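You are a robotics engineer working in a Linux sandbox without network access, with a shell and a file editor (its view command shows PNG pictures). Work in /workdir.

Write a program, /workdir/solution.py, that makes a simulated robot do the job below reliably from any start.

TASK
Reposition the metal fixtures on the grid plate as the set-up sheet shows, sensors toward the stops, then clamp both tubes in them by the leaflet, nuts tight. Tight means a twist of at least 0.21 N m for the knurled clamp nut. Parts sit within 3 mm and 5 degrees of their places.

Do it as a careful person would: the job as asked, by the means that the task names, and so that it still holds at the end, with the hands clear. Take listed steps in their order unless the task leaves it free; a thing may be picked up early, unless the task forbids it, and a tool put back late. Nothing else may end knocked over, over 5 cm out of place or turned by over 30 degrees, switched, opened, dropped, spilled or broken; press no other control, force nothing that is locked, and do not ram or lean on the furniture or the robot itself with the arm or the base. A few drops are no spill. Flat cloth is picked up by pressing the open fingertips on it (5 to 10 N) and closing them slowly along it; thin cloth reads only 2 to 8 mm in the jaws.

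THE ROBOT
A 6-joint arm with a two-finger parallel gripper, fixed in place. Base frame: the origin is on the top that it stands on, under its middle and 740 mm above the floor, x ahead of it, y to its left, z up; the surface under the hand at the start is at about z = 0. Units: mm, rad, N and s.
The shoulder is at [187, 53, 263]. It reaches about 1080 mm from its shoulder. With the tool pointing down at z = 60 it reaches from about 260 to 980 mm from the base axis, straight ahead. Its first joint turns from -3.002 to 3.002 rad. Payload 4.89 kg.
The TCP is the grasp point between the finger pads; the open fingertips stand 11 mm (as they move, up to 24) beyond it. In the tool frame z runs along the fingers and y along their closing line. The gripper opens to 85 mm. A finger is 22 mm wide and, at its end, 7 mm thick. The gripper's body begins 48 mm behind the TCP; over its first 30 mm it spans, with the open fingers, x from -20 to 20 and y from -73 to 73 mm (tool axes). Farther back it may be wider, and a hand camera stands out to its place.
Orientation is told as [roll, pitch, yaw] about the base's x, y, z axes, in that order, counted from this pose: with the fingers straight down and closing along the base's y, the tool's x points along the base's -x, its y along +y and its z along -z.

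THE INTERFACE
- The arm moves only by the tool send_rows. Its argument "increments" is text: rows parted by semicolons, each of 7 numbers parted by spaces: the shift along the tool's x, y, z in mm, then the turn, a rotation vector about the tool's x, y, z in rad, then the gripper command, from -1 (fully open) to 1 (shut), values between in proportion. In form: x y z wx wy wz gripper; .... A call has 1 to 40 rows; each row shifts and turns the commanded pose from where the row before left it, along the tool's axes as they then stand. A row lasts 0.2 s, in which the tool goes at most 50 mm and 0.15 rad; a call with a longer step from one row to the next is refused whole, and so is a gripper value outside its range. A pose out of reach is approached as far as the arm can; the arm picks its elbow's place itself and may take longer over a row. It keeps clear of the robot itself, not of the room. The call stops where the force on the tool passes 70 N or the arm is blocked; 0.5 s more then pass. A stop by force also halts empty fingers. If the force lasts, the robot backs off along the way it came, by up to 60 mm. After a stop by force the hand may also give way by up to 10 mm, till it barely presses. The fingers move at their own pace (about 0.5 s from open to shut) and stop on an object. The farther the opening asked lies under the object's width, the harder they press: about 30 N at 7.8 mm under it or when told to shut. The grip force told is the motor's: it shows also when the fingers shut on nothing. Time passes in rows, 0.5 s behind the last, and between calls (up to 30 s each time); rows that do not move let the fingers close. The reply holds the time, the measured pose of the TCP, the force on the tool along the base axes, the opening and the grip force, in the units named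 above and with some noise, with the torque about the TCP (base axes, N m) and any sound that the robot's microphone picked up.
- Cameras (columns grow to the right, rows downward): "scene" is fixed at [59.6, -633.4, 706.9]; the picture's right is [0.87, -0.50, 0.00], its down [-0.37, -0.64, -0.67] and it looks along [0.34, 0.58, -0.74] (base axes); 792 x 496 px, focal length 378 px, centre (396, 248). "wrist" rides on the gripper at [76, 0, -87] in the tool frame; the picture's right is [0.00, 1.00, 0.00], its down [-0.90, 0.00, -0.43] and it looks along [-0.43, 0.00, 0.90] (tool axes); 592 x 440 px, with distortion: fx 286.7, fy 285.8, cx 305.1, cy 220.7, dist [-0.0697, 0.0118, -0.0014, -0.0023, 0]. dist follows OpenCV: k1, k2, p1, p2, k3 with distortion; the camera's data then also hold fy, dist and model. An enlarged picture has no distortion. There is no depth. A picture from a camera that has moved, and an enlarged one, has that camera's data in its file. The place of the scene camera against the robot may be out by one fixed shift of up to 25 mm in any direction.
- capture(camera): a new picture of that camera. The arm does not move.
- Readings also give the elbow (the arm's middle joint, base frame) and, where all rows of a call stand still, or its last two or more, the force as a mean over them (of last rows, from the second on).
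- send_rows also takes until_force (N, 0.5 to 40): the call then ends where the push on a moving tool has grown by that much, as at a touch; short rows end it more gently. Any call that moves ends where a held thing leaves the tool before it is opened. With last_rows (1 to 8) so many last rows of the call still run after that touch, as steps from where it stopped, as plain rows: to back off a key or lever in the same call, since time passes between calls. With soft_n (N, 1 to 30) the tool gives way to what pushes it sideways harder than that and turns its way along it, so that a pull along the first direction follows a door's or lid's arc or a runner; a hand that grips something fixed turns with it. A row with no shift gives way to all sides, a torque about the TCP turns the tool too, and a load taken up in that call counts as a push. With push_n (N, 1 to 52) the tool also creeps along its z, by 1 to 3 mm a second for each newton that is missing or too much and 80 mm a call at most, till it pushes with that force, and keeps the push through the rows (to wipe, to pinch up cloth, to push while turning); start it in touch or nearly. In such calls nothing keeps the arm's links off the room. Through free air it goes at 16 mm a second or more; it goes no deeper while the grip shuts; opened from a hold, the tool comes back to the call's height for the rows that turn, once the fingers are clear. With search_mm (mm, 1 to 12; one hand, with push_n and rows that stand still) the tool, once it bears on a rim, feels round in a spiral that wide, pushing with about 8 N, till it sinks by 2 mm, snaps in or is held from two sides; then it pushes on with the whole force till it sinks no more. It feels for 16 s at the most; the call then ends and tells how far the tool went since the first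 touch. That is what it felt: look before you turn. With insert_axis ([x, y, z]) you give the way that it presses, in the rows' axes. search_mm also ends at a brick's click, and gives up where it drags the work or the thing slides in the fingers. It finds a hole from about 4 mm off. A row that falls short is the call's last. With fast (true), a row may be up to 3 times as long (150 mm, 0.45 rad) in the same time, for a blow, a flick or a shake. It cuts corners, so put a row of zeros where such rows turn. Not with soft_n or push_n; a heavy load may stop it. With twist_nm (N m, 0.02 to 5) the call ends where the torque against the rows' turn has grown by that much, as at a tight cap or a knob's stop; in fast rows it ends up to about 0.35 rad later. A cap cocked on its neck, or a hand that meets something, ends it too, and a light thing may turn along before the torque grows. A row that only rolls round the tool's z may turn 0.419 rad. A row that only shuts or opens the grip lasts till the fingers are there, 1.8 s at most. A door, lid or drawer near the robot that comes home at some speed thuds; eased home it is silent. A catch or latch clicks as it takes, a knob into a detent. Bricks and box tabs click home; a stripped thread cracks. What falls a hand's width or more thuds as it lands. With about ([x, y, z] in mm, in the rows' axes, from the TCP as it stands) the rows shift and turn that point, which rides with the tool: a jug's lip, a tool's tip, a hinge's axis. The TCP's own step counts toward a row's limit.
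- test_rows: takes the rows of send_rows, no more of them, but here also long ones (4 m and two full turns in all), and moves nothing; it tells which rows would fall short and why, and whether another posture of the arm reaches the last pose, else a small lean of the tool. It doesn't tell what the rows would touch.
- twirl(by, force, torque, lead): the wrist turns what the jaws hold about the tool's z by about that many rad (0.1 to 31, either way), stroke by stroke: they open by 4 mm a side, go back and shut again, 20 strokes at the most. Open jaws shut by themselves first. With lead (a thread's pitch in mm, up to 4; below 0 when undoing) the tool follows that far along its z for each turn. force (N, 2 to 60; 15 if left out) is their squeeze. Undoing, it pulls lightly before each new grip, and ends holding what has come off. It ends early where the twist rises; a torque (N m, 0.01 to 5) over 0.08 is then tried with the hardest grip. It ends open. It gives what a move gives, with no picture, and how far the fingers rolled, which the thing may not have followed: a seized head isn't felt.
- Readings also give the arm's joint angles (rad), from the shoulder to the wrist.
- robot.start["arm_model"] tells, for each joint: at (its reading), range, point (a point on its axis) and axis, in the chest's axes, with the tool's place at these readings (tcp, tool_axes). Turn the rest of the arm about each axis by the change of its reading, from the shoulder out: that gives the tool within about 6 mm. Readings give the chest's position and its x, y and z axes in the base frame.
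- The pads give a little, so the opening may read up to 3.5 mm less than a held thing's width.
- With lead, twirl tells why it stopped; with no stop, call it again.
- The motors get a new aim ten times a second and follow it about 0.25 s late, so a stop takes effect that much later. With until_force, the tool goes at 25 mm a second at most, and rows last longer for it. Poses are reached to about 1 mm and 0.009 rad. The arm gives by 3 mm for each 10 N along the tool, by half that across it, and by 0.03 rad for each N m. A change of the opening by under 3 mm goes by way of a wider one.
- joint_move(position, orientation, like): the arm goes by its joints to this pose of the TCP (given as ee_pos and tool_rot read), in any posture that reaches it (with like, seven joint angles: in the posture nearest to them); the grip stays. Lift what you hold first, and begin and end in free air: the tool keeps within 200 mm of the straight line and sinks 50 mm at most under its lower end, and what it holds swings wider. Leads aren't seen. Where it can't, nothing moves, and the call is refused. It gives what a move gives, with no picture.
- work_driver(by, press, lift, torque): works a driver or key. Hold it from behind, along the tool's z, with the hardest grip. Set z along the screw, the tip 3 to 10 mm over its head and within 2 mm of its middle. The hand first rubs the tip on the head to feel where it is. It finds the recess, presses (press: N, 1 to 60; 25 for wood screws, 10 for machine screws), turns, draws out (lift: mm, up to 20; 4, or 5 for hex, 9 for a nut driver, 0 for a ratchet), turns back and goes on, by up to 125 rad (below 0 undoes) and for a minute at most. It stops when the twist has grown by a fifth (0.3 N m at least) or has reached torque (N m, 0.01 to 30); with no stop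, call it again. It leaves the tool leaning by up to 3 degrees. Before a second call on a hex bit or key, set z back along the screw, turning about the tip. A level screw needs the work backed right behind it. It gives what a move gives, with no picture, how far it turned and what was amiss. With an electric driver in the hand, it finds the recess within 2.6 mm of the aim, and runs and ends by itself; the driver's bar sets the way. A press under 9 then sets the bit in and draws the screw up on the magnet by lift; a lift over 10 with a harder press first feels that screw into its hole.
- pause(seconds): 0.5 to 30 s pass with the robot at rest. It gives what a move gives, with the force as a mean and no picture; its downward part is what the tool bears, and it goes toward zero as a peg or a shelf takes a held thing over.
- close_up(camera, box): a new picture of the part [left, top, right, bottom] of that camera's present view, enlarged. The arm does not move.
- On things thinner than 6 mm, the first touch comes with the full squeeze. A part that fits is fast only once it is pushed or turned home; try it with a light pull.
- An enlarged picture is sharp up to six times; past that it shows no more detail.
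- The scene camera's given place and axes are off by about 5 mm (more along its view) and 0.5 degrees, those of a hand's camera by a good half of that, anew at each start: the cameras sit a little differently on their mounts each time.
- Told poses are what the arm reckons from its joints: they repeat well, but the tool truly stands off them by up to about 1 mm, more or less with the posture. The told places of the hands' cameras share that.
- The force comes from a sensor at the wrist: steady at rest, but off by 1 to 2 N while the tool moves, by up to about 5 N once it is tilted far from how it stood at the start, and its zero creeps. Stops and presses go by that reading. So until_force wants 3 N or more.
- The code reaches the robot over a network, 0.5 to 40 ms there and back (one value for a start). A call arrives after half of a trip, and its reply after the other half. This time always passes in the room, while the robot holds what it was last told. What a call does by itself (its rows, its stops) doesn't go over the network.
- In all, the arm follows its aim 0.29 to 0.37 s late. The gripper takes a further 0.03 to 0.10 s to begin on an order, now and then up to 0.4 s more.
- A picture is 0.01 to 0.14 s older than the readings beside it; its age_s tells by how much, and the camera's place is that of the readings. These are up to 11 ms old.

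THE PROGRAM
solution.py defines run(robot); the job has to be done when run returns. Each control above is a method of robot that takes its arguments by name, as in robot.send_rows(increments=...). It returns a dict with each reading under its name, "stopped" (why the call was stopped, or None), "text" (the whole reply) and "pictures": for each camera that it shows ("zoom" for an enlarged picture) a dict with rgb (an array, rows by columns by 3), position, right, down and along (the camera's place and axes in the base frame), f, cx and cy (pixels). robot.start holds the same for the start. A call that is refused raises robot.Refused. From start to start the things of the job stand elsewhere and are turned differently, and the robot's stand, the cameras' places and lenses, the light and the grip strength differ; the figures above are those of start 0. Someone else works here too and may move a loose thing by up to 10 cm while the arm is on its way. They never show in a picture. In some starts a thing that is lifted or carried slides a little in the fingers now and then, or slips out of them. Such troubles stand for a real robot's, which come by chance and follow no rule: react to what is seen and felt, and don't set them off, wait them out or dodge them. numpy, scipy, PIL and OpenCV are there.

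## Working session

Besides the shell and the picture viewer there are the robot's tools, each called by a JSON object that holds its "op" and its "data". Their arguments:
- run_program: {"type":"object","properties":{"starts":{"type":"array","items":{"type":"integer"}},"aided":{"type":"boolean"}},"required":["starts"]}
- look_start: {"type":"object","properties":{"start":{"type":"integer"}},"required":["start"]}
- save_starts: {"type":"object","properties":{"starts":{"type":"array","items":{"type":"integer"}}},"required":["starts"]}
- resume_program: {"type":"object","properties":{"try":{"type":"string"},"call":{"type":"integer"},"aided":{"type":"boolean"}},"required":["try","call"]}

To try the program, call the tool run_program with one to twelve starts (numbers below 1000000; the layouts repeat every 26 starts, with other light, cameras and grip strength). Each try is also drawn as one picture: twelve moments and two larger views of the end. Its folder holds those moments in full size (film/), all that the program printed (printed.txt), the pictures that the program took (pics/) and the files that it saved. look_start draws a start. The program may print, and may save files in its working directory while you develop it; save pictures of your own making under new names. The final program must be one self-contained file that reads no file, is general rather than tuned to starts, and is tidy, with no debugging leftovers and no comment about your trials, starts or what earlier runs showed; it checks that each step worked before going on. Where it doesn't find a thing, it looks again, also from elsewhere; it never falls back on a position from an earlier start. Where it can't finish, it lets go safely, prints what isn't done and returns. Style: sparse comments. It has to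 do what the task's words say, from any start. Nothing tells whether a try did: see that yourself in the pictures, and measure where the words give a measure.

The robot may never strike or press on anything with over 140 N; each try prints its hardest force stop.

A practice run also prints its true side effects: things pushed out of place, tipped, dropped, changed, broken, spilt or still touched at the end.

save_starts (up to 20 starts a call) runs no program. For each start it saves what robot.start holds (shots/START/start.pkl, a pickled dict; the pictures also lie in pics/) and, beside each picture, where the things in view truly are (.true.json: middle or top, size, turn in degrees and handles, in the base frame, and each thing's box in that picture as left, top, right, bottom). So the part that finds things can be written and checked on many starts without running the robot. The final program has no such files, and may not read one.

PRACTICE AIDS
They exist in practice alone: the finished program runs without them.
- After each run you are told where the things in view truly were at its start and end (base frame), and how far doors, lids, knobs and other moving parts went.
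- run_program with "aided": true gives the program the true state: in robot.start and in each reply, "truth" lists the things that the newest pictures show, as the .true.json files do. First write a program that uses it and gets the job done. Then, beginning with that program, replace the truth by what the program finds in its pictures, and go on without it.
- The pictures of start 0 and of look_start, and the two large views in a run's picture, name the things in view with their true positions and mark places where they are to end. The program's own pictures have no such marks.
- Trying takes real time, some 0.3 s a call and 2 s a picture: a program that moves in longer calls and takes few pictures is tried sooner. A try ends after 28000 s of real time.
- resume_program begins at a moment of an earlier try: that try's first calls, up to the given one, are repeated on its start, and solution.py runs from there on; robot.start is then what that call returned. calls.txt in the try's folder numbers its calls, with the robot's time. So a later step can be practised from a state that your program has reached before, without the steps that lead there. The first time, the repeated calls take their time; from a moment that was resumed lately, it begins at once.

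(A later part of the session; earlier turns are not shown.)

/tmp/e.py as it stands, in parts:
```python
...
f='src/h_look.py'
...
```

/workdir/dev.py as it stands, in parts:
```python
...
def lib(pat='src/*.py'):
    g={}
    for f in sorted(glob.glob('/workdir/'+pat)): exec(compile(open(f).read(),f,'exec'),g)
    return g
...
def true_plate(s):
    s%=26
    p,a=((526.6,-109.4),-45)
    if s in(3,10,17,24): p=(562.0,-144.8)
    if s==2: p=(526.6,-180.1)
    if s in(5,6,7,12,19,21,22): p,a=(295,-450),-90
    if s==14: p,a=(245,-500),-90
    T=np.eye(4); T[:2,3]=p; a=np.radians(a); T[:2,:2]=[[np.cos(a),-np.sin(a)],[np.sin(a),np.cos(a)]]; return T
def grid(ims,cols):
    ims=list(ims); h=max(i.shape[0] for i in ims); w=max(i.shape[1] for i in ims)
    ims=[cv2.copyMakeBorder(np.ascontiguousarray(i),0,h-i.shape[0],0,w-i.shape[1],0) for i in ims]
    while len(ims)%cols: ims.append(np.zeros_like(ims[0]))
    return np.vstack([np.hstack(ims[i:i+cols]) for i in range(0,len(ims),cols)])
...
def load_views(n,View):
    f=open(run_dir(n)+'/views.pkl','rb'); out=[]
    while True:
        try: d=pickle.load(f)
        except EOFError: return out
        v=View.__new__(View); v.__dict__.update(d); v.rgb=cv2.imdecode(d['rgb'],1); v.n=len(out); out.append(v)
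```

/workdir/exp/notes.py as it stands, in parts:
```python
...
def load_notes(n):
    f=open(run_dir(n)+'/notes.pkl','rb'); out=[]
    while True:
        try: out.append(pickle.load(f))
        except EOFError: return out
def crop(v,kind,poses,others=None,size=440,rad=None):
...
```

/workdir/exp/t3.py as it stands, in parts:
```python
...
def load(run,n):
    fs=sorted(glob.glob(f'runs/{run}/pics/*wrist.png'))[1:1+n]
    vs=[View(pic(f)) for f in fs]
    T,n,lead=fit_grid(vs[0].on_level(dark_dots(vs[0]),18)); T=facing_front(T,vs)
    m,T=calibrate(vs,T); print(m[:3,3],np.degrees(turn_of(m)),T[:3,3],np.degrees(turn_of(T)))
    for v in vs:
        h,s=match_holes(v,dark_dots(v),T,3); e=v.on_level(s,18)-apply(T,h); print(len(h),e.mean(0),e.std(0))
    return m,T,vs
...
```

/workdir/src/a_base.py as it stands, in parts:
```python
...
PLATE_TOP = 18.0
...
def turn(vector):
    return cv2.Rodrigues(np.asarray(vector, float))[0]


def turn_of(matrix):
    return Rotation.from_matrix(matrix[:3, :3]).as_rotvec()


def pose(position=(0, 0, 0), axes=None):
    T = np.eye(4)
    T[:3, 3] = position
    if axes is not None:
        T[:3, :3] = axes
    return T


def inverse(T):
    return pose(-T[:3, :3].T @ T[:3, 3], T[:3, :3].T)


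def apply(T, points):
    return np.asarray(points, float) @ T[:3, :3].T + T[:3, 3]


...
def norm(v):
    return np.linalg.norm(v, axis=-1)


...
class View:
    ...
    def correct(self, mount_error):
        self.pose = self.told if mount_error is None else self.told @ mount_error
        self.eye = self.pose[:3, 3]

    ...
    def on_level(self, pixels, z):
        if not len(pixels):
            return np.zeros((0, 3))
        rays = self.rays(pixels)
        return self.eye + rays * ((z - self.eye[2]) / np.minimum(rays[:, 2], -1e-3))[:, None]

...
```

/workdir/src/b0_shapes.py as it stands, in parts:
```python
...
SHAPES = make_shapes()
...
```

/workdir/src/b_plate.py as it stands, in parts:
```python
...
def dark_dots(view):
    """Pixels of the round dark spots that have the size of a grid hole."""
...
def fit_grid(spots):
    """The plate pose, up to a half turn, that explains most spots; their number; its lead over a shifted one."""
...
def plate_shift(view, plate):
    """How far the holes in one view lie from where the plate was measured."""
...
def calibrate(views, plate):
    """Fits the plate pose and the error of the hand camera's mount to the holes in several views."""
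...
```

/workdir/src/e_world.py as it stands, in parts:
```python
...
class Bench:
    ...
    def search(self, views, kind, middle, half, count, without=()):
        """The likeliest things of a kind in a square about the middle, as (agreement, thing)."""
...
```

```bash
cd /workdir && cat exp/notes.py; ls runs/012_start3 runs/012_start3/film; ./py - <<'EOF'
from dev import *
g=lib(); V=load_views('12_3',g['View']); print(len(V)); t=V[-1].truth; print(type(t)); print(str(t)[:900])
EOF
```

```text
from dev import *
import sys
G=lib(); globals().update(G)
def load_notes(n):
    f=open(run_dir(n)+'/notes.pkl','rb'); out=[]
    while True:
        try: out.append(pickle.load(f))
        except EOFError: return out
def crop(v,kind,poses,others=None,size=440,rad=None):
    sh=SHAPES[kind]; m=apply(poses[0],sh.middle)
    u=v.project(m); r=(rad or max(sh.radius*1.2,25))*v.scale(m); h=size/2; z=h/r
    im=cv2.warpAffine(v.rgb[:,:,::-1],np.array([[z,0,h-z*u[0]],[0,z,h-z*u[1]]]),(size,size),flags=cv2.INTER_CUBIC)
    im=(255*(im/255.)**.7).astype(np.uint8)
    for T,c in zip(poses,((255,255,0),(255,0,255))):
        for p in (v.project(edge_points(sh,T,v.eye,None if others is None else join(others,v.hand))[0])-u)*z+h:
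            if abs(p).max()<3000: cv2.circle(im,(int(p[0]*16),int(p[1]*16)),12,c,-1,cv2.LINE_AA,4)
    cv2.putText(im,str(v.n),(4,16),0,.55,(0,255,255),1)
    return im
if __name__=='__main__':
    ims=[]
    for a in sys.argv[1:]:
        if '_' in a: vs=load_views(a,View); N=load_notes(a); continue
        if a[0]=='f': ims.append(cv2.resize(vs[int(a[1:])].rgb[:,:,::-1],(440,327),interpolation=cv2.INTER_AREA)); continue
        n=[x for x in N if int(a) in x[0]][-1]
        ims.append(crop(vs[int(a)],n[1],n[2:4],n[4]))
    cv2.imwrite('tmp/a.png',grid(ims,min(4,len(ims))))
runs/012_start3:
calls.txt
film
film.png
log.txt
notes.pkl
pics
printed.txt
solution.py
views.pkl

runs/012_start3/film:
00_0s.png
01_65s.png
02_102s.png
03_144s.png
04_212s.png
05_295s.png
06_461s.png
07_674s.png
08_984s.png
09_1198s.png
10_1419s.png
11_1665s.png
137
<class 'list'>
[{'name': 'vee fixture', 'centre': [477.0, -117.0, 30.0], 'size': [20.0, 52.0, 49.0], 'yaw': -45.0, 'tilt': 0, 'foot_top_z': [5.0, 54.0]}, {'name': 'vee fixture', 'centre': [591.0, -230.0, 30.0], 'size': [20.0, 52.0, 49.0], 'yaw': 135.0, 'tilt': 0, 'foot_top_z': [5.0, 54.0]}, {'name': 'vee fixture', 'centre': [534.0, -60.0, 30.0], 'size': [20.0, 52.0, 49.0], 'yaw': 135.0, 'tilt': 0, 'foot_top_z': [5.0, 54.0]}, {'name': 'vee fixture', 'centre': [647.0, -173.0, 30.0], 'size': [20.0, 52.0, 49.0], 'yaw': 135.0, 'tilt': 0, 'foot_top_z': [5.0, 54.0]}, {'name': 'end stop', 'centre': [505.0, -32.0, 43.0], 'size': [20.0, 52.0, 75.0], 'yaw': -45.0, 'tilt': 0, 'foot_top_z': [5.0, 80.0]}, {'name': 'end stop', 'centre': [449.0, -88.0, 43.0], 'size': [20.0, 52.0, 75.0], 'yaw': -45.0, 'tilt': 0, 'foot_top_z': [5.0, 80.0]}, {'name': 'sensor post', 'centre': [672.0, -198.0, 43.0], 'size': [42.0, 52.0, 75
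```

```bash
cd /workdir && cat > exp/inhand.py <<'EOF'
from exp.notes import *
import re
NAME={'vee':'vee fixture','stop':'end stop','sensor':'sensor post','tube':'cut tube','strap':'clamp strap','washer':'thick washer','nut':'knurled clamp nut'}
def centre(kind,T):
    c=SHAPES[kind].corners; return apply(T,(c.min(0)+c.max(0))/2)
def true_of(v,kind,T):
    c=centre(kind,T); ts=[t for t in (v.truth or []) if t['name']==NAME[kind]]
    return min(ts,key=lambda t:norm(t['centre']-c)) if ts else None
if __name__=='__main__':
  for d in sorted(glob.glob(f'runs/{int(sys.argv[1]):03d}_start*')):
    n=sys.argv[1]+'_'+d.split('start')[1]
    if not os.path.exists(d+'/notes.pkl'): continue
    vs=load_views(n,View); N=load_notes(n)
    for l in open(d+'/log.txt'):
        if ' in hand ' in l:
            k=int(l.split()[3]); _,kind,T0,T1,o=[x for x in N if x[0]==[k]][-1]; t=true_of(vs[k],kind,T1)
            R=vs[k].tool[:3,:3]
            if t is None: print(n,k,kind,'no truth'); continue
            e0=(t['centre']-centre(kind,T0))@R; e1=(t['centre']-centre(kind,T1))@R
            tl=lambda T:np.degrees(np.arccos(min(1,abs(T[2,2])))) if kind!='tube' else np.degrees(np.arcsin(abs(T[2,0])))
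            if norm(e0)>2 or norm(e1)>1.6 or abs(t['tilt']-tl(T1))>2.5: print(n,k,kind,'true-prior',e0,'true-fit',e1,'tilt',t['tilt'],round(tl(T0),1),round(tl(T1),1),re.search(r'\[.*?\]',l).group(0))
EOF
./py exp/inhand.py 12
```

```text
12_0 14 vee true-prior [-2.42  0.5  -0.01] true-fit [-0.77 -1.34  0.18] tilt 0 0.2 0.3 [0.98]
12_0 17 vee true-prior [-1.54  0.17 -0.39] true-fit [ 0.27 -1.56 -0.52] tilt 0 0.3 0.4 [1.06]
12_0 20 vee true-prior [-2.08  0.18 -0.3 ] true-fit [-0.55 -1.42 -0.37] tilt 0 0.1 0.1 [1.16]
12_0 52 strap true-prior [-1.59  0.14 -0.6 ] true-fit [-0.09 -1.73 -0.83] tilt 0 0.3 0.2 [0.94]
12_0 64 nut true-prior [-2.04  0.53 -0.28] true-fit [-1.81 -0.18  0.03] tilt 2 0.2 0.2 [0.81]
12_1 14 vee true-prior [0.36 0.24 3.9 ] true-fit [-1.42  0.54  3.22] tilt 1 0.2 0.1 [0.76]
12_10 23 vee true-prior [1.52 0.38 0.02] true-fit [ 1.06  1.58 -0.24] tilt 0 0.1 0.2 [1.19]
12_10 26 vee true-prior [ 1.31 -0.13 -0.53] true-fit [ 2.34 -0.51 -0.45] tilt 0 0.2 0.4 [1.22]
12_10 29 vee true-prior [0.95 0.21 0.08] true-fit [ 1.95 -0.28  0.18] tilt 0 0.1 0.1 [1.22]
12_10 32 stop true-prior [ 2.85  0.06 -0.02] true-fit [ 1.82  1.21 -0.03] tilt 0 0.1 0.1 [1.56]
12_10 35 stop true-prior [ 2.74  0.1  -0.3 ] true-fit [ 1.59  1.27 -0.44] tilt 0 0.1 0.1 [1.58]
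12_10 42 sensor true-prior [ 1.08 -0.02  0.91] true-fit [ 2.84 -0.64 -0.76] tilt 0 0.1 0.1 [1.18]
12_10 45 sensor true-prior [1.44 0.14 0.16] true-fit [ 2.43 -0.23 -0.36] tilt 0 0.1 0.7 [1.22]
12_10 48 tube true-prior [ 1.33 -0.2  -0.03] true-fit [ 1.32 -0.59  0.05] tilt 4 0.3 0.2 [0.95]
12_10 51 tube true-prior [ 1.87 -0.31 -2.95] true-fit [ 2.11 -0.03 -2.79] tilt 98 0.2 0.3 [0.9]
12_10 54 strap true-prior [ 0.02  0.35 -0.4 ] true-fit [ 1.23  1.48 -0.72] tilt 0 0.1 0.1 [1.03]
12_10 57 strap true-prior [ 1.38  0.17 -0.26] true-fit [ 1.4   1.63 -0.61] tilt 0 0.2 0.1 [0.97]
12_10 60 washer true-prior [ 1.71  0.4  -0.09] true-fit [2.09 0.17 0.02] tilt 0 0.2 0.2 [0.86]
12_10 67 washer true-prior [ 1.63 -0.18 -0.67] true-fit [ 2.07 -1.19 -0.6 ] tilt 0 0.1 0.1 [1.02]
12_10 70 washer true-prior [ 1.12  0.43 -0.62] true-fit [ 1.49  0.71 -0.53] tilt 0 0.2 0.3 [0.88]
12_12 14 vee true-prior [ 2.14 -0.57 -0.47] true-fit [ 1.44  0.91 -0.56] tilt 0 0.2 0.3 [1.26]
12_12 17 vee true-prior [ 1.75 -1.    0.25] true-fit [1.08 0.64 0.05] tilt 0 0.0 0.3 [1.29]
12_12 20 vee true-prior [ 1.71 -0.16 -0.75] true-fit [ 1.15  1.31 -0.73] tilt 0 0.2 0.2 [1.27]
12_12 23 vee true-prior [ 0.73  0.34 -0.19] true-fit [2.04 0.09 0.04] tilt 0 0.2 0.3 [1.28]
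12_14 29 stop true-prior [1.23 0.13 4.22] true-fit [1.3  0.44 4.29] tilt 1 0.4 0.2 [1.06]
12_14 35 sensor true-prior [ 2.7  -1.02  5.96] true-fit [ 1.98 -0.01 -1.31] tilt 0 0.3 0.4 [0.54 1.05 0.94 1.02 1.28 1.28 1.28]
12_14 47 strap true-prior [2.07 0.29 1.13] true-fit [1.38 0.68 0.64] tilt 0 0.1 0.2 [0.93]
12_14 50 washer true-prior [ 0.93  0.16 -0.52] true-fit [ 5.79  0.87 -7.98] tilt 1 0.4 20.3 [0.64 1.04 1.08 1.04 1.04 1.15 0.98]
12_14 53 washer true-prior [-0.18 -0.46  0.15] true-fit [ 4.77  0.33 -6.62] tilt 0 0.1 19.1 [0.65 1.06 1.14 0.99 1.13 0.76 1.02]
12_14 60 washer true-prior [-0.27 -0.5  -0.47] true-fit [ 6.01 -0.04 -8.15] tilt 0 0.1 20.3 [0.68 1.05 1.18 0.98 1.18 1.12 1.04]
12_14 72 washer true-prior [-0.26  0.03 -0.47] true-fit [ 5.09  0.72 -7.19] tilt 0 0.1 20.5 [0.67 1.07 1.17 1.03 1.12 1.08 1.09]
12_14 75 washer true-prior [-0.34 -0.12 -0.58] true-fit [ 5.31  0.59 -8.31] tilt 0 0.0 20.3 [0.64 1.1  1.17 0.98 1.15 1.19 1.09]
12_14 78 washer true-prior [-0.22  0.23 -0.26] true-fit [ 6.02  1.02 -7.76] tilt 0 0.1 19.7 [0.64 1.13 1.19 1.08 1.19 1.15 1.08]
12_14 84 washer true-prior [-0.21 -0.28 -0.26] true-fit [ 4.96  0.44 -7.13] tilt 0 0.2 17.5 [0.69 1.07 1.1  0.98 1.11 1.03 1.03]
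12_17 29 stop true-prior [ 1.78 -0.92  0.41] true-fit [0.93 0.   0.32] tilt 0 0.1 0.1 [1.59]
12_17 41 sensor true-prior [-0.56 -1.09 -0.52] true-fit [ 1.32 -1.63 -0.54] tilt 1 0.0 0.6 [1.24]
12_17 46 sensor true-prior [ 3.51 -0.09  9.68] true-fit [ 3.68 -0.74  9.64] tilt 81 79.3 79.4 [1.01]
12_17 47 sensor true-prior [ 4.   -1.38  9.21] true-fit [ 4.42 -1.31  8.73] tilt 78 79.4 78.3 [0.96]
12_17 48 sensor true-prior [ 3.61 -0.97  8.82] true-fit [ 4.09 -1.06  8.54] tilt 78 79.5 78.8 [0.94]
12_17 53 sensor true-prior [ 0.3  -0.8  -1.14] true-fit [ 0.66 -1.16 -0.93] tilt 0 0.1 0.3 [0.57 0.35 0.39 0.34 0.38 0.38 0.34]
12_17 59 tube true-prior [ 0.12 -0.34 -0.64] true-fit [-0.14 -0.78 -0.56] tilt 5 0.1 0.1 [1.27]
12_19 14 vee true-prior [ 0.13  0.17 -0.18] true-fit [ 2.05 -0.19 -0.06] tilt 0 0.3 0.2 [1.]
12_19 17 vee true-prior [ 0.07 -0.17 -0.29] true-fit [ 1.62 -0.48 -0.17] tilt 0 0.2 0.3 [1.09]
12_19 20 vee true-prior [ 1.97 -0.42  4.63] true-fit [ 0.87 -1.18 -0.17] tilt 0 0.1 0.6 [0.11 1.22 1.22 0.61 1.22 1.22 1.22]
12_3 20 vee true-prior [ 0.83  0.12 -0.92] true-fit [ 1.98  0.29 -0.8 ] tilt 1 0.2 0.3 [1.09]
12_3 27 vee true-prior [ 0.96 -0.16 -1.61] true-fit [ 1.05 -1.01 -1.25] tilt 0 0.2 0.2 [1.19]
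12_3 30 vee true-prior [ 2.02  0.07 -0.13] true-fit [ 1.35  0.86 -0.46] tilt 0 0.0 0.2 [1.17]
12_3 43 stop true-prior [ 1.37 -0.16 -0.  ] true-fit [1.72 0.51 0.25] tilt 0 0.3 0.3 [1.57]
12_3 50 sensor true-prior [-0.73  0.28  5.58] true-fit [ 7.19 -0.35 -3.74] tilt 2 0.4 2.8 [0.39 0.29 0.29 0.28 0.81 0.28 0.28]
12_3 57 sensor true-prior [-1.04  0.2  -0.62] true-fit [ 1.31 -0.51 -0.87] tilt 1 0.3 0.5 [1.02]
12_3 63 tube true-prior [1.53 0.12 0.06] true-fit [ 1.53 -0.63  0.1 ] tilt 1 0.0 0.1 [0.71]
12_3 66 strap true-prior [ 1.29  0.1  -0.05] true-fit [ 1.92  0.49 -0.3 ] tilt 0 0.3 0.3 [1.02]
12_3 81 nut true-prior [-0.73 -0.04  8.21] true-fit [-2.05 -0.67  3.9 ] tilt 2 0.4 2.8 [0.22 1.03 1.03 1.04 1.03 1.02 1.03]
12_4 14 vee true-prior [ 0.55  0.03 -0.67] true-fit [ 1.31  0.94 -0.51] tilt 0 0.2 0.1 [1.12]
12_4 17 vee true-prior [0.63 0.58 0.43] true-fit [1.8  1.07 0.27] tilt 0 0.3 0.2 [1.07]
12_4 23 vee true-prior [-1.07 -0.28  0.24] true-fit [ 0.76 -1.49  0.57] tilt 0 0.1 0.3 [1.22]
12_4 26 stop true-prior [ 1.14 -0.35 -0.43] true-fit [ 1.56  0.32 -0.21] tilt 0 0.1 0.1 [1.57]
12_4 29 stop true-prior [ 1.8  -0.19 -0.72] true-fit [ 2.56  0.66 -0.35] tilt 0 0.3 0.2 [1.57]
12_4 32 sensor true-prior [ 0.87  0.16 -0.51] true-fit [ 0.63 -1.01 -1.17] tilt 0 0.3 0.3 [0.94]
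12_4 39 sensor true-prior [ 1.42 -0.21  1.05] true-fit [ 2.2  -1.58 -0.45] tilt 0 0.1 0.2 [1.2]
12_4 42 tube true-prior [ 1.86  0.34 -0.17] true-fit [ 1.85 -0.56 -0.11] tilt 3 0.0 0.0 [0.98]
12_4 45 tube true-prior [ 1.93  0.03 -0.23] true-fit [ 1.28 -0.96 -0.25] tilt 3 0.0 0.2 [0.8]
12_4 48 strap true-prior [ 1.99  0.06 -0.35] true-fit [ 2.74  0.73 -0.73] tilt 0 0.3 0.5 [0.91]
12_4 51 strap true-prior [ 2.4   0.4  -0.46] true-fit [ 3.02  1.05 -0.8 ] tilt 0 0.3 0.5 [0.97]
12_7 17 vee true-prior [-0.09  0.5  -0.2 ] true-fit [ 1.72 -0.52 -0.  ] tilt 0 0.1 0.2 [1.12]
12_7 47 strap true-prior [ 0.07  0.34 -0.02] true-fit [ 1.83 -0.79 -0.2 ] tilt 0 0.2 0.2 [1.16]
12_7 52 strap true-prior [-0.73  0.33 -0.33] true-fit [ 1.26 -0.8  -0.75] tilt 0 0.1 0.1 [1.11]
12_7 64 nut true-prior [-1.62 -0.09 -0.1 ] true-fit [-1.37 -0.8   0.23] tilt 0 0.3 0.2 [0.97]
```

```bash
cd /workdir && ./py exp/notes.py 12_3 81 78 50 12_14 50 29 12_17 53 12_1 14 12_10 60
```

```text
(no output)
```

View /workdir/tmp/a.png

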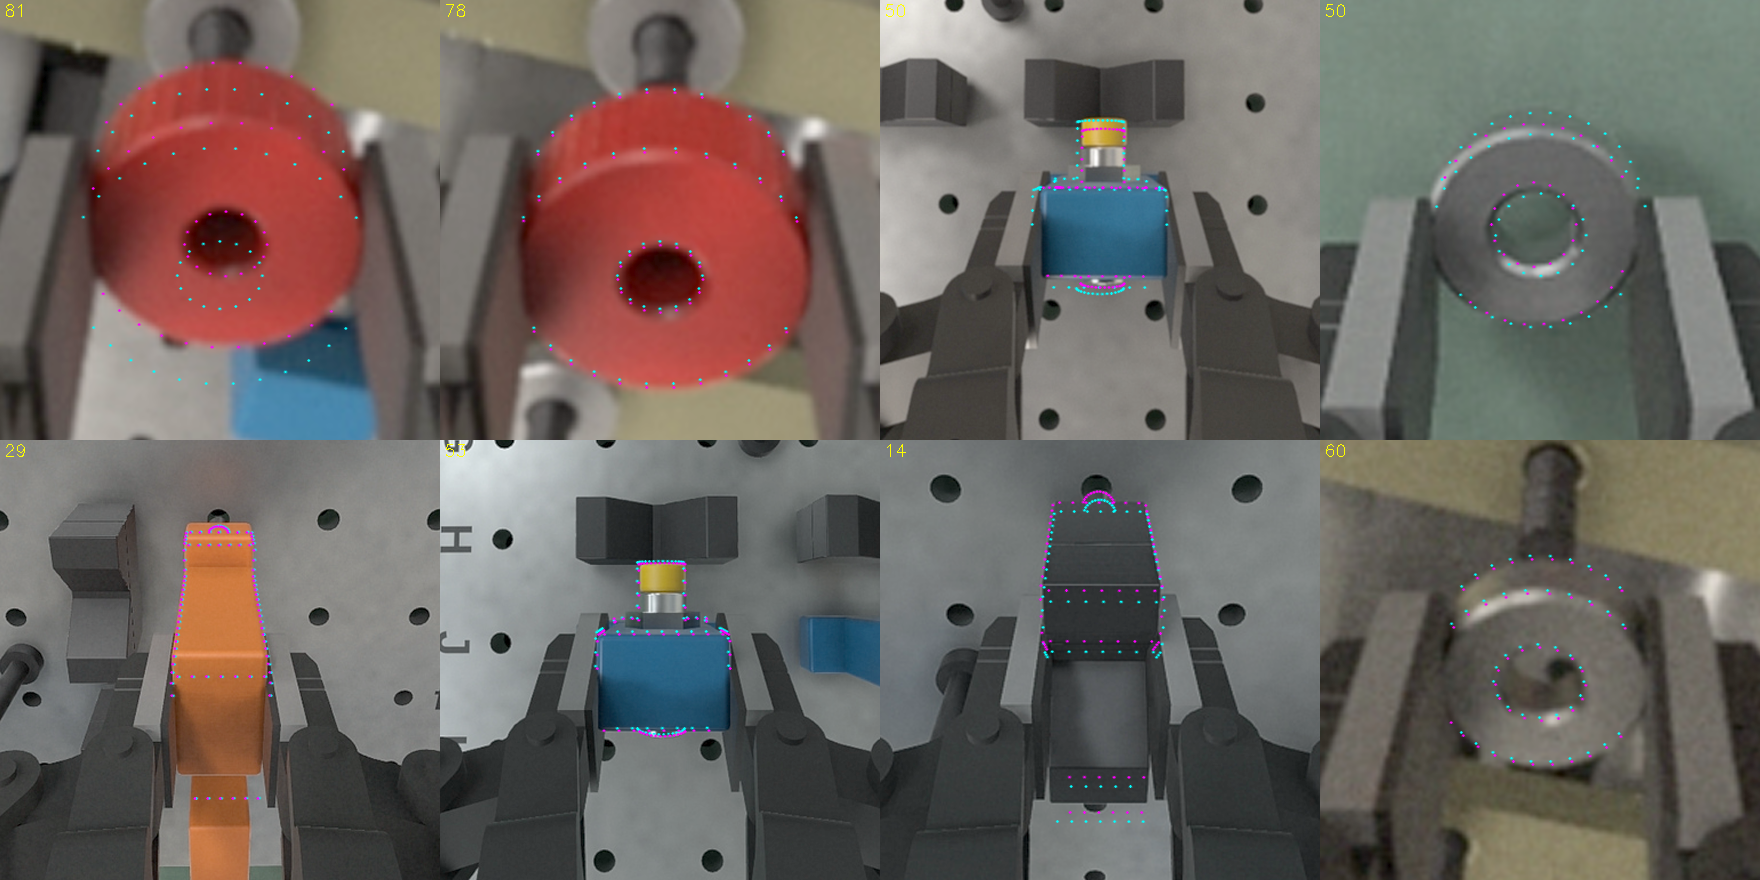

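```bash
cd /workdir && cat > exp/held_data.py <<'EOF'
from exp.inhand import *
def held_data(run=12,kinds=None):
    out=[]
    for d in sorted(glob.glob(f'runs/{run:03d}_start*')):
        n=f'{run}_'+d.split('start')[1]
        if not os.path.exists(d+'/notes.pkl'): continue
        vs=load_views(n,View); N=load_notes(n)
        for l in open(d+'/log.txt'):
            if ' in hand ' in l:
                k=int(l.split()[3]); _,kind,T0,T1,o=[x for x in N if x[0]==[k]][-1]
                if kinds is None or kind in kinds: out.append((n,vs[k],kind,T0,T1,o,true_of(vs[k],kind,T1)))
    return out
EOF
cat > exp/t17.py <<'EOF'
from exp.held_data import *
D=held_data(12,('washer','nut')); ims=[]
for kind in ('washer','nut'):
    seen=set()
    for n,v,k,T0,T1,o,t in D:
        if k==kind and n not in seen and len(seen)<4:
            seen.add(n); ims.append(crop(v,k,[T0],o,rad=20 if k=='washer' else 25))
cv2.imwrite('tmp/a.png',grid(ims,4))
EOF
./py exp/t17.py
```

```text
(no output)
```

View /workdir/tmp/a.png

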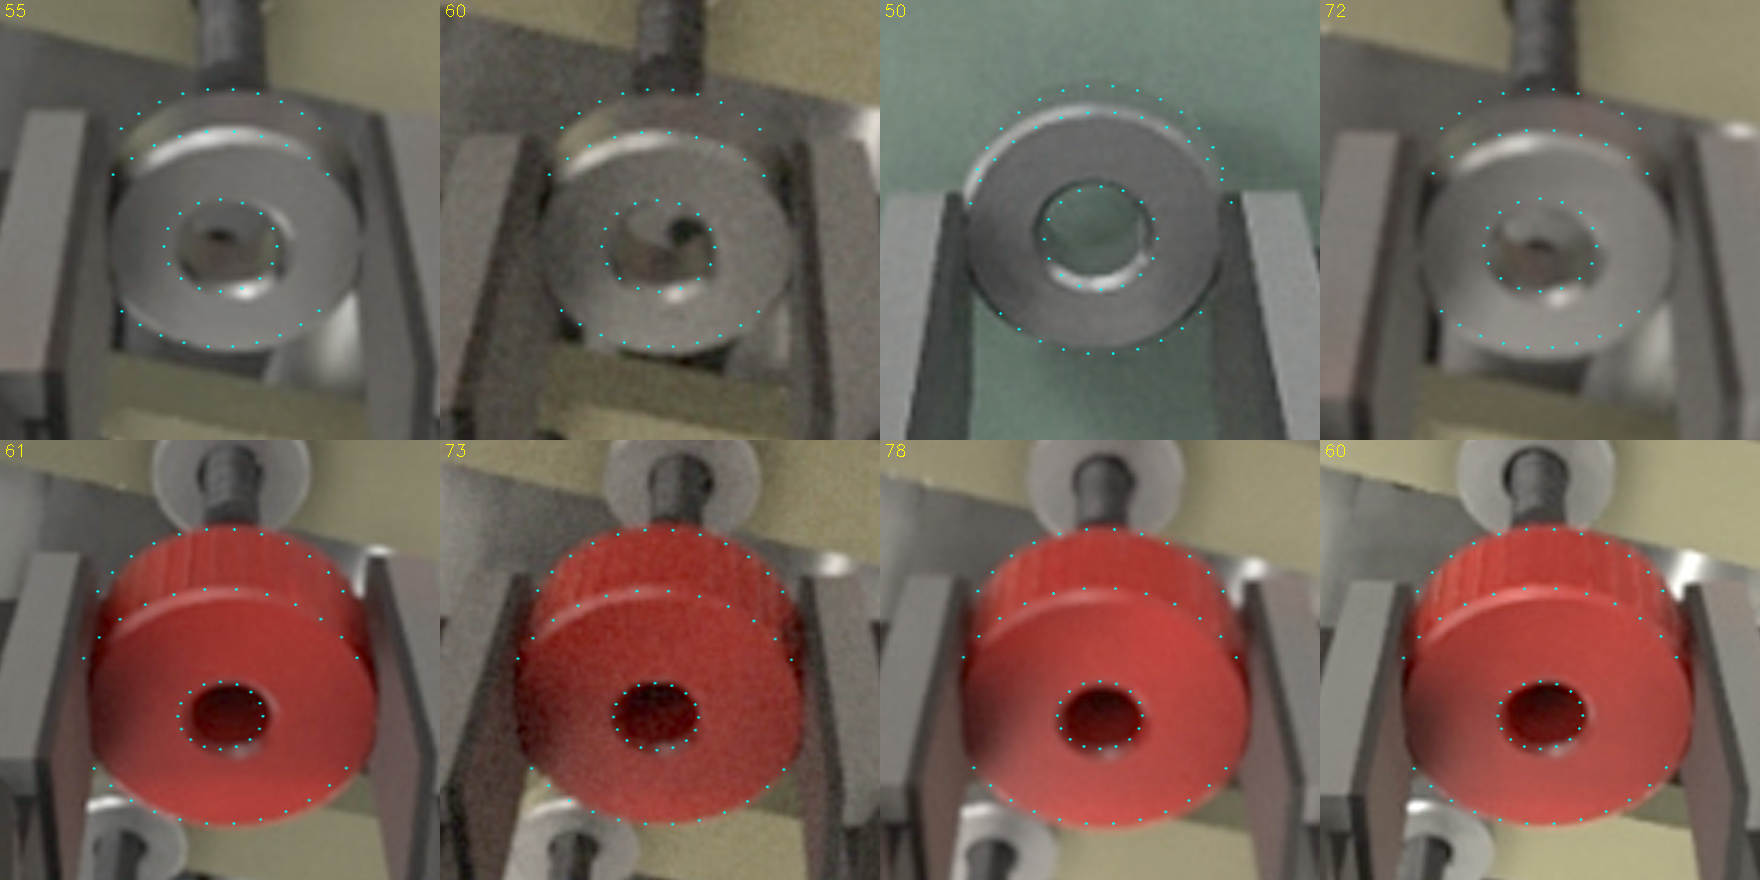

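```bash
cd /workdir && grep -B2 searched runs/012_start*/log.txt | cut -c10-520 | head -14; echo; for k in vee stop sensor tube strap washer nut; do echo $k $(awk -v k=$k '$2=="====="{c=$3} $2=="short"&&c==k{gsub(/[\[\]]/," "); printf "%s ",$5}' runs/012_start*/log.txt); done; echo; grep -h "placed" runs/012_start*/log.txt | awk '{printf "%s ",$4}'
```

```text
start0/log.txt-  311 rows 2 {'push_n': 12, 'search_mm': 3, 'insert_axis': [-0.0024251813782704473, -0.0010868866090517346, 0.9999964685801553]} [498.9 -81.2  87.5] [ -0.55   1.06 -12.3 ] [-0.8 -0.4 -1.3] 21.8 stopped in row 2: it sank and bears again, or is held from two sides; the commanded pose is now the measured one ['t: 371.4', 'mean force: [-1.88, 0.51, 4.6]', 'wrist_torque: [0.06, -0.12, -0.01]', 'finger_force: 29.9', 'the tool went since the first touch: [-0.4, 0.9, -12.5]']
start0/log.txt-  312 rows 1 {} [499.2 -81.2  90. ] [ 0.3  0.  -0.5] [-0.6 -0.4 -3.5] 21.8 None ['t: 372.3', 'wrist_torque: [0.07, -0.1, -0.01]', 'finger_force: 29.6']
start0/log.txt:  312 searched [-0.25  0.82  2.29] [-0.6 -0.4 -3.5]

start0/log.txt-  333 rows 2 {'push_n': 12, 'search_mm': 3, 'insert_axis': [0.000901515036264736, 3.1460707274215984e-07, 0.9999995936351876]} [ 554.6 -138.1   87.3] [  0.17   1.69 -12.6 ] [-0.7 -0.4 -1.3] 21.8 stopped in row 2: it sank and bears again, or is held from two sides; the commanded pose is now the measured one ['t: 405.0', 'mean force: [-1.46, 0.54, 4.75]', 'wrist_torque: [0.01, -0.11, -0.02]', 'finger_force: 29.8', 'the tool went since the first touch: [-0.1, 1.8, -12.6]']
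start0/log.txt-  333 rows 1 {} [ 554.8 -137.9   90. ] [ 0.2  0.2 -0.3] [-0.4  0.1 -3. ] 21.8 None ['t: 405.9', 'wrist_torque: [-0.03, -0.08, -0.02]', 'finger_force: 29.9']
start0/log.txt:  333 searched [0.32 1.91 2.04] [-0.4  0.1 -3. ]

start14/log.txt-  218 rows 2 {'push_n': 12, 'search_mm': 3, 'insert_axis': [-0.0011991856764743747, -0.0005545015201827219, 0.9999991272405078]} [ 207.8 -379.5   78.8] [ 2.45  0.5  -1.  ] [-1.3 -2.3  3.2] 20.3 None ['t: 226.6', 'mean force: [0.69, 0.34, 4.39]', 'wrist_torque: [0.12, -0.02, -0.78]', 'finger_force: 23.9', 'the tool went since the first touch: [1.7, 0.6, -0.9]']
start14/log.txt-  219 rows 1 {} [ 207.7 -379.2   78.9] [-0.1  0.3 -2.9] [ 0.8 -5.2 -5.5] 20.8 None ['t: 227.5', 'wrist_torque: [-0.06, -0.04, -0.73]', 'finger_force: 24.3']
start14/log.txt:  219 searched [2.5  0.65 4.2 ] [ 0.8 -5.2 -5.5]

start14/log.txt-  256 rows 2 {'push_n': 12, 'search_mm': 3, 'insert_axis': [0.2575461454629406, -0.000700278326405418, 0.9662657463490297]} [ 205.9 -616.9   79.4] [  0.12  -2.01 -13.  ] [-0.9 -0.6  1.4] 28.0 stopped in row 2: it sank and bears again, or is held from two sides; the commanded pose is now the measured one ['t: 285.9', 'mean force: [-0.35, 0.23, 6.89]', 'wrist_torque: [0.02, -0.05, 0.0]', 'finger_force: 24.1', 'the tool went since the first touch: [-0.6, -1.9, -13.2]']
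start14/log.txt-  257 rows 1 {} [ 205.8 -616.9   81.5] [-0.1  0.  -0.9] [-0.3 -0.8 -0.4] 28.0 None ['t: 286.8', 'wrist_torque: [0.15, -0.06, 0.0]', 'finger_force: 23.4']

vee -0.43 -0.18 -0.29 -0.78 2.4 -0.76 -0.4 -0.51 -0.48 -0.27 -0.14 -0.28 -0.59 -0.57 -0.5 -0.23 -0.49 -0.63 -0.2 -0.25 -0.59 -0.62 -0.73 -0.47 -0.19 -0.38 -0.13 -0.55 -0.1 -0.05 -0.23 -0.57 -0.5 -2.23 10.99 -0.74 -0.36 -0.25 -0.66 -0.42 -0.45 -0.18 -0.68 4.21 -0.8
stop -0.68 -0.83 -0.4 -0.29 -0.23 -0.33 5.1 -0.58 -0.41 -0.15 -0.14 -0.29 -0.27 0.04 0.06
sensor -0.92 -0.77 0.14 -0.17 -0.92 11.81 10.47 -1.35 9.68 9.09 8.69 -1.09 6.13 -0.18 -1.32 0.3 -0. 12.36
tube -0.03 0.15 -0.8 -3.34 -0.49 -0.25 -0.01 -1.39 -0.27 -0.26 -0.26 0.08 0.76 -0.14
strap 12.09 11.94 -0.65 -0.96 11.9 13.33 11.83 -0.46 11.65 37.75 -0.7 -0.23
washer -0.1 -0.57 -0.29 -0.48 -0.4 -4.73 -3.8 -4.97 0.08 -0.35 -0.35 -3.12 -5.08 -5.52 -0.11 -5.04 -1.04 -0.93 -0.64 -0.25 -0.4 -0.38
nut 16.85 7.16 7.47 7.22 7.54 21.5 6.95 16.79 17.53 7.38

0.44 0.49 0.21 0.43 1.0 0.62 0.37 0.65 0.87 0.6 0.56 0.69 1.69 1.37 0.68 0.86 0.6 0.51 0.18 0.34 0.09 0.6 0.16 0.14 0.4 0.46 0.41 1.49 0.5 0.88 0.43 1.67 1.26 0.79 1.11 0.59 0.26 0.08 0.42 0.45 0.17 0.4 0.25 0.28 0.32 0.26 0.69 0.98 0.36 0.82 0.63 0.48 1.48 1.05 0.37 1.32 1.41 0.16 0.47 0.06 1.7 0.46 0.71 0.95 0.59 0.34 0.21 0.4 0.47 0.49 0.35 0.33 0.86 0.42 0.25 0.16 0.13 0.28 0.52 0.24 0.15 0.19 0.13 0.36 0.4 0.38 0.41 0.21 0.5 0.8 0.49 1.12 0.24 0.7 0.49 0.22 0.57 0.37 0.16 0.13 0.31 0.28 0.38 0.59 0.64 0.52 1.32 0.48 0.19 1.98 0.5 0.54 0.39 0.34 0.36 0.41 0.21 1.62 0.41 0.33 0.8 0.71 0.35 0.44 0.6 0.49 1.45 0.98 0.1 0.16 0.62 0.39 
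```

```bash
cd /workdir && cat > exp/t18.py <<'EOF'
from exp.held_data import *
D=held_data(12)
for n,v,k,T0,T1,o,t in D:
    if n in('12_0','12_10'):
        M=inverse(v.tool)@v.told; R=v.tool[:3,:3]
        print(n,v.n,k,'mount',M[:3,3],'fit-prior',(centre(k,T1)-centre(k,T0))@R,'true-prior',(t['centre']-centre(k,T0))@R,'yaw',round(np.degrees(np.arctan2(R[1,0],R[0,0]))))
EOF
./py exp/t18.py; grep " plate \[" runs/012_start{0,10}/log.txt | grep -v hand
```

```text
12_0 14 vee mount [ 76.12   1.31 -87.76] fit-prior [-1.65  1.84 -0.19] true-prior [-2.42  0.5  -0.01] yaw -135
12_0 17 vee mount [ 75.95   1.21 -87.32] fit-prior [-1.81  1.73  0.14] true-prior [-1.54  0.17 -0.39] yaw -135
12_0 20 vee mount [ 76.05   0.99 -87.25] fit-prior [-1.53  1.6   0.07] true-prior [-2.08  0.18 -0.3 ] yaw -135
12_0 23 vee mount [ 77.5    0.03 -87.39] fit-prior [1.44 0.88 0.41] true-prior [0.5  0.32 0.08] yaw 135
12_0 28 stop mount [ 77.29   0.18 -87.7 ] fit-prior [0.06 0.52 0.41] true-prior [-1.13  0.   -0.22] yaw 135
12_0 31 stop mount [ 76.64   0.54 -88.1 ] fit-prior [-0.94  0.65 -0.37] true-prior [-0.46  0.64 -1.27] yaw 135
12_0 34 stop mount [ 76.14   1.04 -87.58] fit-prior [-0.94  1.44 -0.19] true-prior [-1.04  0.07 -0.1 ] yaw -135
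12_0 37 sensor mount [ 77.55   0.29 -87.67] fit-prior [-0.4   0.91  0.52] true-prior [-0.32  0.46 -0.46] yaw 135
12_0 40 sensor mount [ 77.65   0.38 -87.42] fit-prior [0.55 1.09 0.62] true-prior [ 0.24  0.66 -0.52] yaw 135
12_0 43 tube mount [ 77.33   0.14 -87.25] fit-prior [ 0.    0.91 -0.01] true-prior [-0.3   0.38  0.03] yaw 135
12_0 46 tube mount [ 77.68   0.13 -87.37] fit-prior [0.73 0.56 0.01] true-prior [ 0.56  0.33 -0.11] yaw 135
12_0 49 strap mount [ 76.23   1.34 -87.39] fit-prior [-0.19  1.87  0.13] true-prior [-0.33  1.03  0.05] yaw -135
12_0 52 strap mount [ 75.97   1.25 -87.35] fit-prior [-1.5   1.87  0.23] true-prior [-1.59  0.14 -0.6 ] yaw -135
12_0 55 washer mount [ 77.15   0.73 -87.23] fit-prior [-0.24  0.92 -0.13] true-prior [-1.56  0.14 -0.09] yaw 150
12_0 58 washer mount [ 77.18   0.39 -87.53] fit-prior [-0.36  0.7  -0.03] true-prior [-1.17  0.45 -0.71] yaw 150
12_0 61 nut mount [ 77.54   0.73 -87.53] fit-prior [ 0.09  1.   -0.3 ] true-prior [-1.38  1.08 -0.29] yaw 150
12_0 64 nut mount [ 77.33   0.49 -87.21] fit-prior [-0.22  0.71 -0.31] true-prior [-2.04  0.53 -0.28] yaw 150
12_10 14 vee mount [ 75.75  -1.01 -87.33] fit-prior [ 0.29 -0.78  0.28] true-prior [ 1.36  0.17 -0.3 ] yaw -135
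12_10 23 vee mount [ 75.76  -1.36 -87.65] fit-prior [ 0.46 -1.2   0.26] true-prior [1.52 0.38 0.02] yaw -135
12_10 26 vee mount [ 75.06   0.61 -87.75] fit-prior [-1.03  0.38 -0.08] true-prior [ 1.31 -0.13 -0.53] yaw 135
12_10 29 vee mount [ 75.16   0.45 -87.6 ] fit-prior [-1.    0.49 -0.11] true-prior [0.95 0.21 0.08] yaw 135
12_10 32 stop mount [ 75.66  -1.12 -87.4 ] fit-prior [ 1.02 -1.16  0.01] true-prior [ 2.85  0.06 -0.02] yaw -135
12_10 35 stop mount [ 75.73  -1.23 -87.5 ] fit-prior [ 1.15 -1.17  0.14] true-prior [ 2.74  0.1  -0.3 ] yaw -135
12_10 42 sensor mount [ 74.83   0.64 -86.88] fit-prior [-1.76  0.62  1.67] true-prior [ 1.08 -0.02  0.91] yaw 135
12_10 45 sensor mount [ 74.78   0.55 -87.25] fit-prior [-0.99  0.37  0.52] true-prior [1.44 0.14 0.16] yaw 135
12_10 48 tube mount [ 75.21   0.64 -87.77] fit-prior [ 0.01  0.39 -0.08] true-prior [ 1.33 -0.2  -0.03] yaw 135
12_10 51 tube mount [ 75.27   0.01 -87.57] fit-prior [-0.24 -0.28 -0.15] true-prior [ 1.87 -0.31 -2.95] yaw 135
12_10 54 strap mount [ 75.64  -1.26 -87.58] fit-prior [-1.2  -1.13  0.32] true-prior [ 0.02  0.35 -0.4 ] yaw -135
12_10 57 strap mount [ 75.75  -1.56 -87.74] fit-prior [-0.02 -1.46  0.35] true-prior [ 1.38  0.17 -0.26] yaw -135
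12_10 60 washer mount [ 75.17   0.69 -87.5 ] fit-prior [-0.38  0.23 -0.11] true-prior [ 1.71  0.4  -0.09] yaw 150
12_10 67 washer mount [ 75.34   0.92 -87.21] fit-prior [-0.44  1.01 -0.07] true-prior [ 1.63 -0.18 -0.67] yaw 120
12_10 70 washer mount [ 74.96   0.09 -87.9 ] fit-prior [-0.36 -0.28 -0.09] true-prior [ 1.12  0.43 -0.62] yaw 150
12_10 73 nut mount [ 75.23   0.29 -87.38] fit-prior [ 0.52  0.23 -0.17] true-prior [ 1.71 -0.36  0.12] yaw 150
12_10 76 nut mount [ 75.23   0.33 -87.35] fit-prior [ 0.45 -0.01 -0.16] true-prior [ 1.2  -0.22  0.51] yaw 150
runs/012_start0/log.txt:    9 plate [ 526.3  -109.52    0.  ] [  0.     0.   -44.94] [-0.75  2.18  5.14] [110. 108. 105.]
runs/012_start10/log.txt:   11 plate [ 563.22 -145.8     0.  ] [  0.     0.   -45.15] [ 5.76 -1.16  5.21] [103.  97.  89.]
```

```bash
cd /workdir && cat > exp/t19.py <<'EOF'
from exp.notes import *
G['trace']=lambda *a:None
for s in (0,10,3,7,14,4):
    vs=load_views(f'12_{s}',View); M0=inverse(vs[0].tool)@vs[0].told
    def res(x):
        W=pose(x[:3],turn(x[3:6])); M=M0@pose(x[6:9],turn(x[9:12]))
        return np.concatenate([np.r_[(E:=inverse(v.told)@W@v.tool@M)[:3,3],300*turn_of(E)] for v in vs])
    r=least_squares(res,np.zeros(12)); print(s,'W',r.x[:3],1000*r.x[3:6],'rms',r.fun.reshape(-1,6).std(0),'M',(M0@pose(r.x[6:9]))[:3,3])
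    P=true_plate(s)
    for mode in 0,1:
        cal=vs[:4]
        if mode:
            for v in vs: v.told=v.tool@M0
        for v in vs: v.correct(None)
        me,pl=calibrate(cal,P)
        for v in vs: v.correct(me)
        sh=np.array([plate_shift(v,pl) for v in vs[13:]]); sh=sh[norm(sh)>0]
        print('   ',mode,'plate err',(pl-P)[:2,3],'shift mean',sh.mean(0),'std',sh.std(0),len(sh))
EOF
./py exp/t19.py; ls runs/012_start0/pics | head -3; cat runs/012_start0/pics/$(ls runs/012_start0/pics | grep json | sed -n 5p) | head -c 700
```

```text
0 W [-0.47  1.12  0.5 ] [ 0.37 -0.67 -0.01] rms [0.15 0.16 0.18 0.17 0.19 0.15] M [ 76.38  -0.03 -86.66]
    0 plate err [-0.3  -0.12] shift mean [-0.17  0.59  0.15] std [0.38 0.27 0.18] 38
    1 plate err [-0.05 -1.39] shift mean [0.37 0.79 0.24] std [0.4  0.32 0.19] 38
10 W [ 1.14 -0.5   1.03] [-0.27  0.56 -0.05] rms [0.18 0.16 0.17 0.19 0.17 0.17] M [ 76.32   0.02 -86.77]
    0 plate err [ 1.22 -1.  ] shift mean [0.31 0.15 0.18] std [0.32 0.27 0.23] 49
    1 plate err [-0.02 -0.52] shift mean [ 0.24  0.1  -0.18] std [0.18 0.17 0.19] 49
3 W [0.84 0.54 0.51] [-0.4  -0.02 -0.3 ] rms [0.15 0.19 0.17 0.2  0.19 0.2 ] M [ 76.32   0.   -86.65]
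    0 plate err [0.45 0.29] shift mean [ 0.39 -0.02  0.34] std [0.3  0.25 0.25] 88
    1 plate err [-0.33  0.11] shift mean [ 0.09 -0.22 -0.07] std [0.21 0.19 0.22] 88
7 W [0.67 1.16 0.49] [-0.02 -0.68 -0.13] rms [0.15 0.13 0.17 0.2  0.15 0.2 ] M [ 76.37  -0.   -86.79]
    0 plate err [1.26 1.15] shift mean [-0.33 -0.11  0.28] std [0.27 0.14 0.17] 38
    1 plate err [0.29 0.16] shift mean [ 0.32 -0.    0.4 ] std [0.37 0.31 0.14] 38
14 W [-0.81 -0.18  0.53] [ 0.08 -0.24  0.06] rms [0.16 0.16 0.15 0.19 0.19 0.18] M [ 76.32  -0.02 -86.73]
    0 plate err [0.07 0.04] shift mean [-0.2  -0.19  0.3 ] std [0.18 0.18 0.16] 36
    1 plate err [0.69 0.18] shift mean [ 0.05 -0.21  0.28] std [0.22 0.26 0.15] 36
4 W [1.45 0.67 0.17] [-0.13 -1.13 -0.07] rms [0.17 0.2  0.22 0.21 0.2  0.2 ] M [ 76.37   0.03 -86.82]
    0 plate err [ 1.88 -0.1 ] shift mean [-0.31  0.09  0.28] std [0.24 0.2  0.18] 39
    1 plate err [-0.11 -0.65] shift mean [ 0.04  0.07 -0.08] std [0.14 0.18 0.13] 39
000_scene.json
000_scene.png
000_wrist.json
{"position": [576.6, -235.1, 437.3], "right": [1.0, -0.003, 0.0026], "down": [-0.0037, -0.9557, 0.2942], "along": [0.0017, -0.2942, -0.9557], "f": 286.7, "cx": 305.1, "cy": 220.7, "fy": 285.8, "dist": [-0.0697, 0.0118, -0.0014, -0.0023, 0], "model": "radial", "age_s": 0.041}
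```

```bash
cd /workdir; sed -n 1,58p src/b_plate.py; ./py - <<'EOF'
from exp.notes import *
st=pickle.load(open('shots/5/start.pkl','rb'))
for k,p in st['pictures'].items():
    v=View(p); d=dark_dots(v); f=fit_grid(v.on_level(d,PLATE_TOP)); print(k,len(d),f[1:],None if f[0] is None else f[0][:3,3])
print(st['ee_pos'],st['tool_rot'],st['joint angles'])
for s in range(26):
    st=pickle.load(open(f'shots/{s}/start.pkl','rb')); print(s,st['ee_pos'],np.round(st['joint angles'][0],2),end='; ')
EOF
```

```text
# ---------------------------------------------------------------- the grid plate

def dark_dots(view):
    """Pixels of the round dark spots that have the size of a grid hole."""
    grey = view.rgb.astype(np.float32).mean(2)
    rows, cols = np.mgrid[0:view.size[1], 0:view.size[0]]
    smooth = cv2.GaussianBlur(grey, (0, 0), 1.2)
    lowest = (smooth <= cv2.erode(smooth, np.ones((5, 5)))) & (smooth < 0.85 * cv2.blur(grey, (21, 21)))
    if not lowest.any():
        return np.zeros((0, 2))
    spots = view.on_level(np.c_[cols[lowest], rows[lowest]], PLATE_TOP)
    spots = spots[norm(spots - view.eye) < 1200]
    patch = np.array([[x, y, 0] for x in np.arange(-7, 7.1, 0.7) for y in np.arange(-7, 7.1, 0.7)
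                      if x * x + y * y < 50])
    for _ in range(3):
        if not len(spots):
            break
        rim = view.project(spots[:, None] + circle(8.5, 16))
        around = sample(grey, rim)
        values = sample(grey, view.project(spots[:, None] + patch))
        level, floor = np.median(around, 1), values.min(1)
        good = ((floor < 0.65 * level) & (around.min(1) > 0.35 * floor + 0.65 * level)
                & view.inside(rim).all(1))
        weight = np.clip(((level[:, None] - values) / (level - floor + 1e-3)[:, None] - 0.3) / 0.5, 0, 1)
        area = weight.sum(1) * 0.49
        spots = spots + weight @ patch / (weight.sum(1)[:, None] + 1e-6)
    else:
        spots = spots[good & (area > 25) & (area < 100)]
    twins = {j for _, j in cKDTree(spots).query_pairs(5.0)} if len(spots) else set()
    return view.project(np.delete(spots, sorted(twins), 0))


def fit_grid(spots):
    """The plate pose, up to a half turn, that explains most spots; their number; its lead over a shifted one."""
    if len(spots) < 8:
        return None, 0, 0
    xy = spots[:, :2]
    pairs = cKDTree(xy).query_pairs(PITCH + 4, output_type="ndarray")
    steps = xy[pairs[:, 0]] - xy[pairs[:, 1]]
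    keep = norm(steps) > PITCH - 4
    if keep.sum() < 6:
        return None, 0, 0
    pairs, phases = pairs[keep], np.exp(4j * np.arctan2(steps[keep, 1], steps[keep, 0]))
    aligned = np.abs(np.angle(phases / phases.mean())) < 0.35
    if aligned.sum() < 6:
        return None, 0, 0
    yaw = np.angle(phases[aligned].mean()) / 4
    xy = xy[np.unique(pairs[aligned])]
    found = []
    for angle in (yaw, yaw + np.pi / 2):
        axes = turn(Z * angle)
        cells = xy @ axes[:2, :2] / PITCH
        origin = np.angle(np.exp(2j * np.pi * cells).mean(0)) / (2 * np.pi)
        index = np.round(cells - origin)
        index = np.unique(index[norm(cells - origin - index) < 0.2], axis=0)
        if len(index) < 6:
            continue
        for corner in itertools.product(*[np.arange(m - 11, m + 2) for m in np.round(np.median(index, 0))]):
scene 72 (57, 4) [ 294.55 -456.87    0.  ]
wrist 47 (36, 0) [ 303.36 -490.8     0.  ]
[-34.3, -547.3, 313.5] [0.0, 0.0, 0.002] [-1.986, 0.161, 0.0, 1.74, 1.901, 1.571, -1.986]
0 [348.9, -347.3, 384.8] -1.18; 1 [401.0, -389.1, 328.0] -1.11; 2 [240.5, -386.7, 354.1] -1.45; 3 [409.3, -377.1, 363.7] -1.09; 4 [277.8, -467.5, 298.4] -1.4; 5 [-34.3, -547.3, 313.5] -1.99; 6 [187.3, -513.5, 339.1] -1.58; 7 [537.2, -238.8, 299.6] -0.72; 8 [504.2, -112.9, 309.0] -0.55; 9 [593.8, 208.6, 298.8] 0.14; 10 [533.6, 23.4, 352.9] -0.24; 11 [435.6, -428.5, 344.0] -1.09; 12 [128.1, -544.5, 359.8] -1.69; 13 [431.7, 73.5, 376.7] -0.17; 14 [102.0, -529.1, 337.5] -1.75; 15 [239.2, -450.2, 321.6] -1.47; 16 [242.6, -363.5, 325.2] -1.44; 17 [624.9, -131.9, 360.6] -0.46; 18 [489.5, 109.2, 318.3] -0.06; 19 [398.4, -251.2, 331.0] -0.96; 20 [505.8, 37.1, 366.0] -0.22; 21 [138.5, -492.5, 364.2] -1.69; 22 [113.2, -422.7, 324.7] -1.77; 23 [565.6, -13.8, 314.3] -0.3; 24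 [572.2, 96.9, 328.0] -0.08; 25 [556.2, -260.1, 289.4] -0.72; 
```

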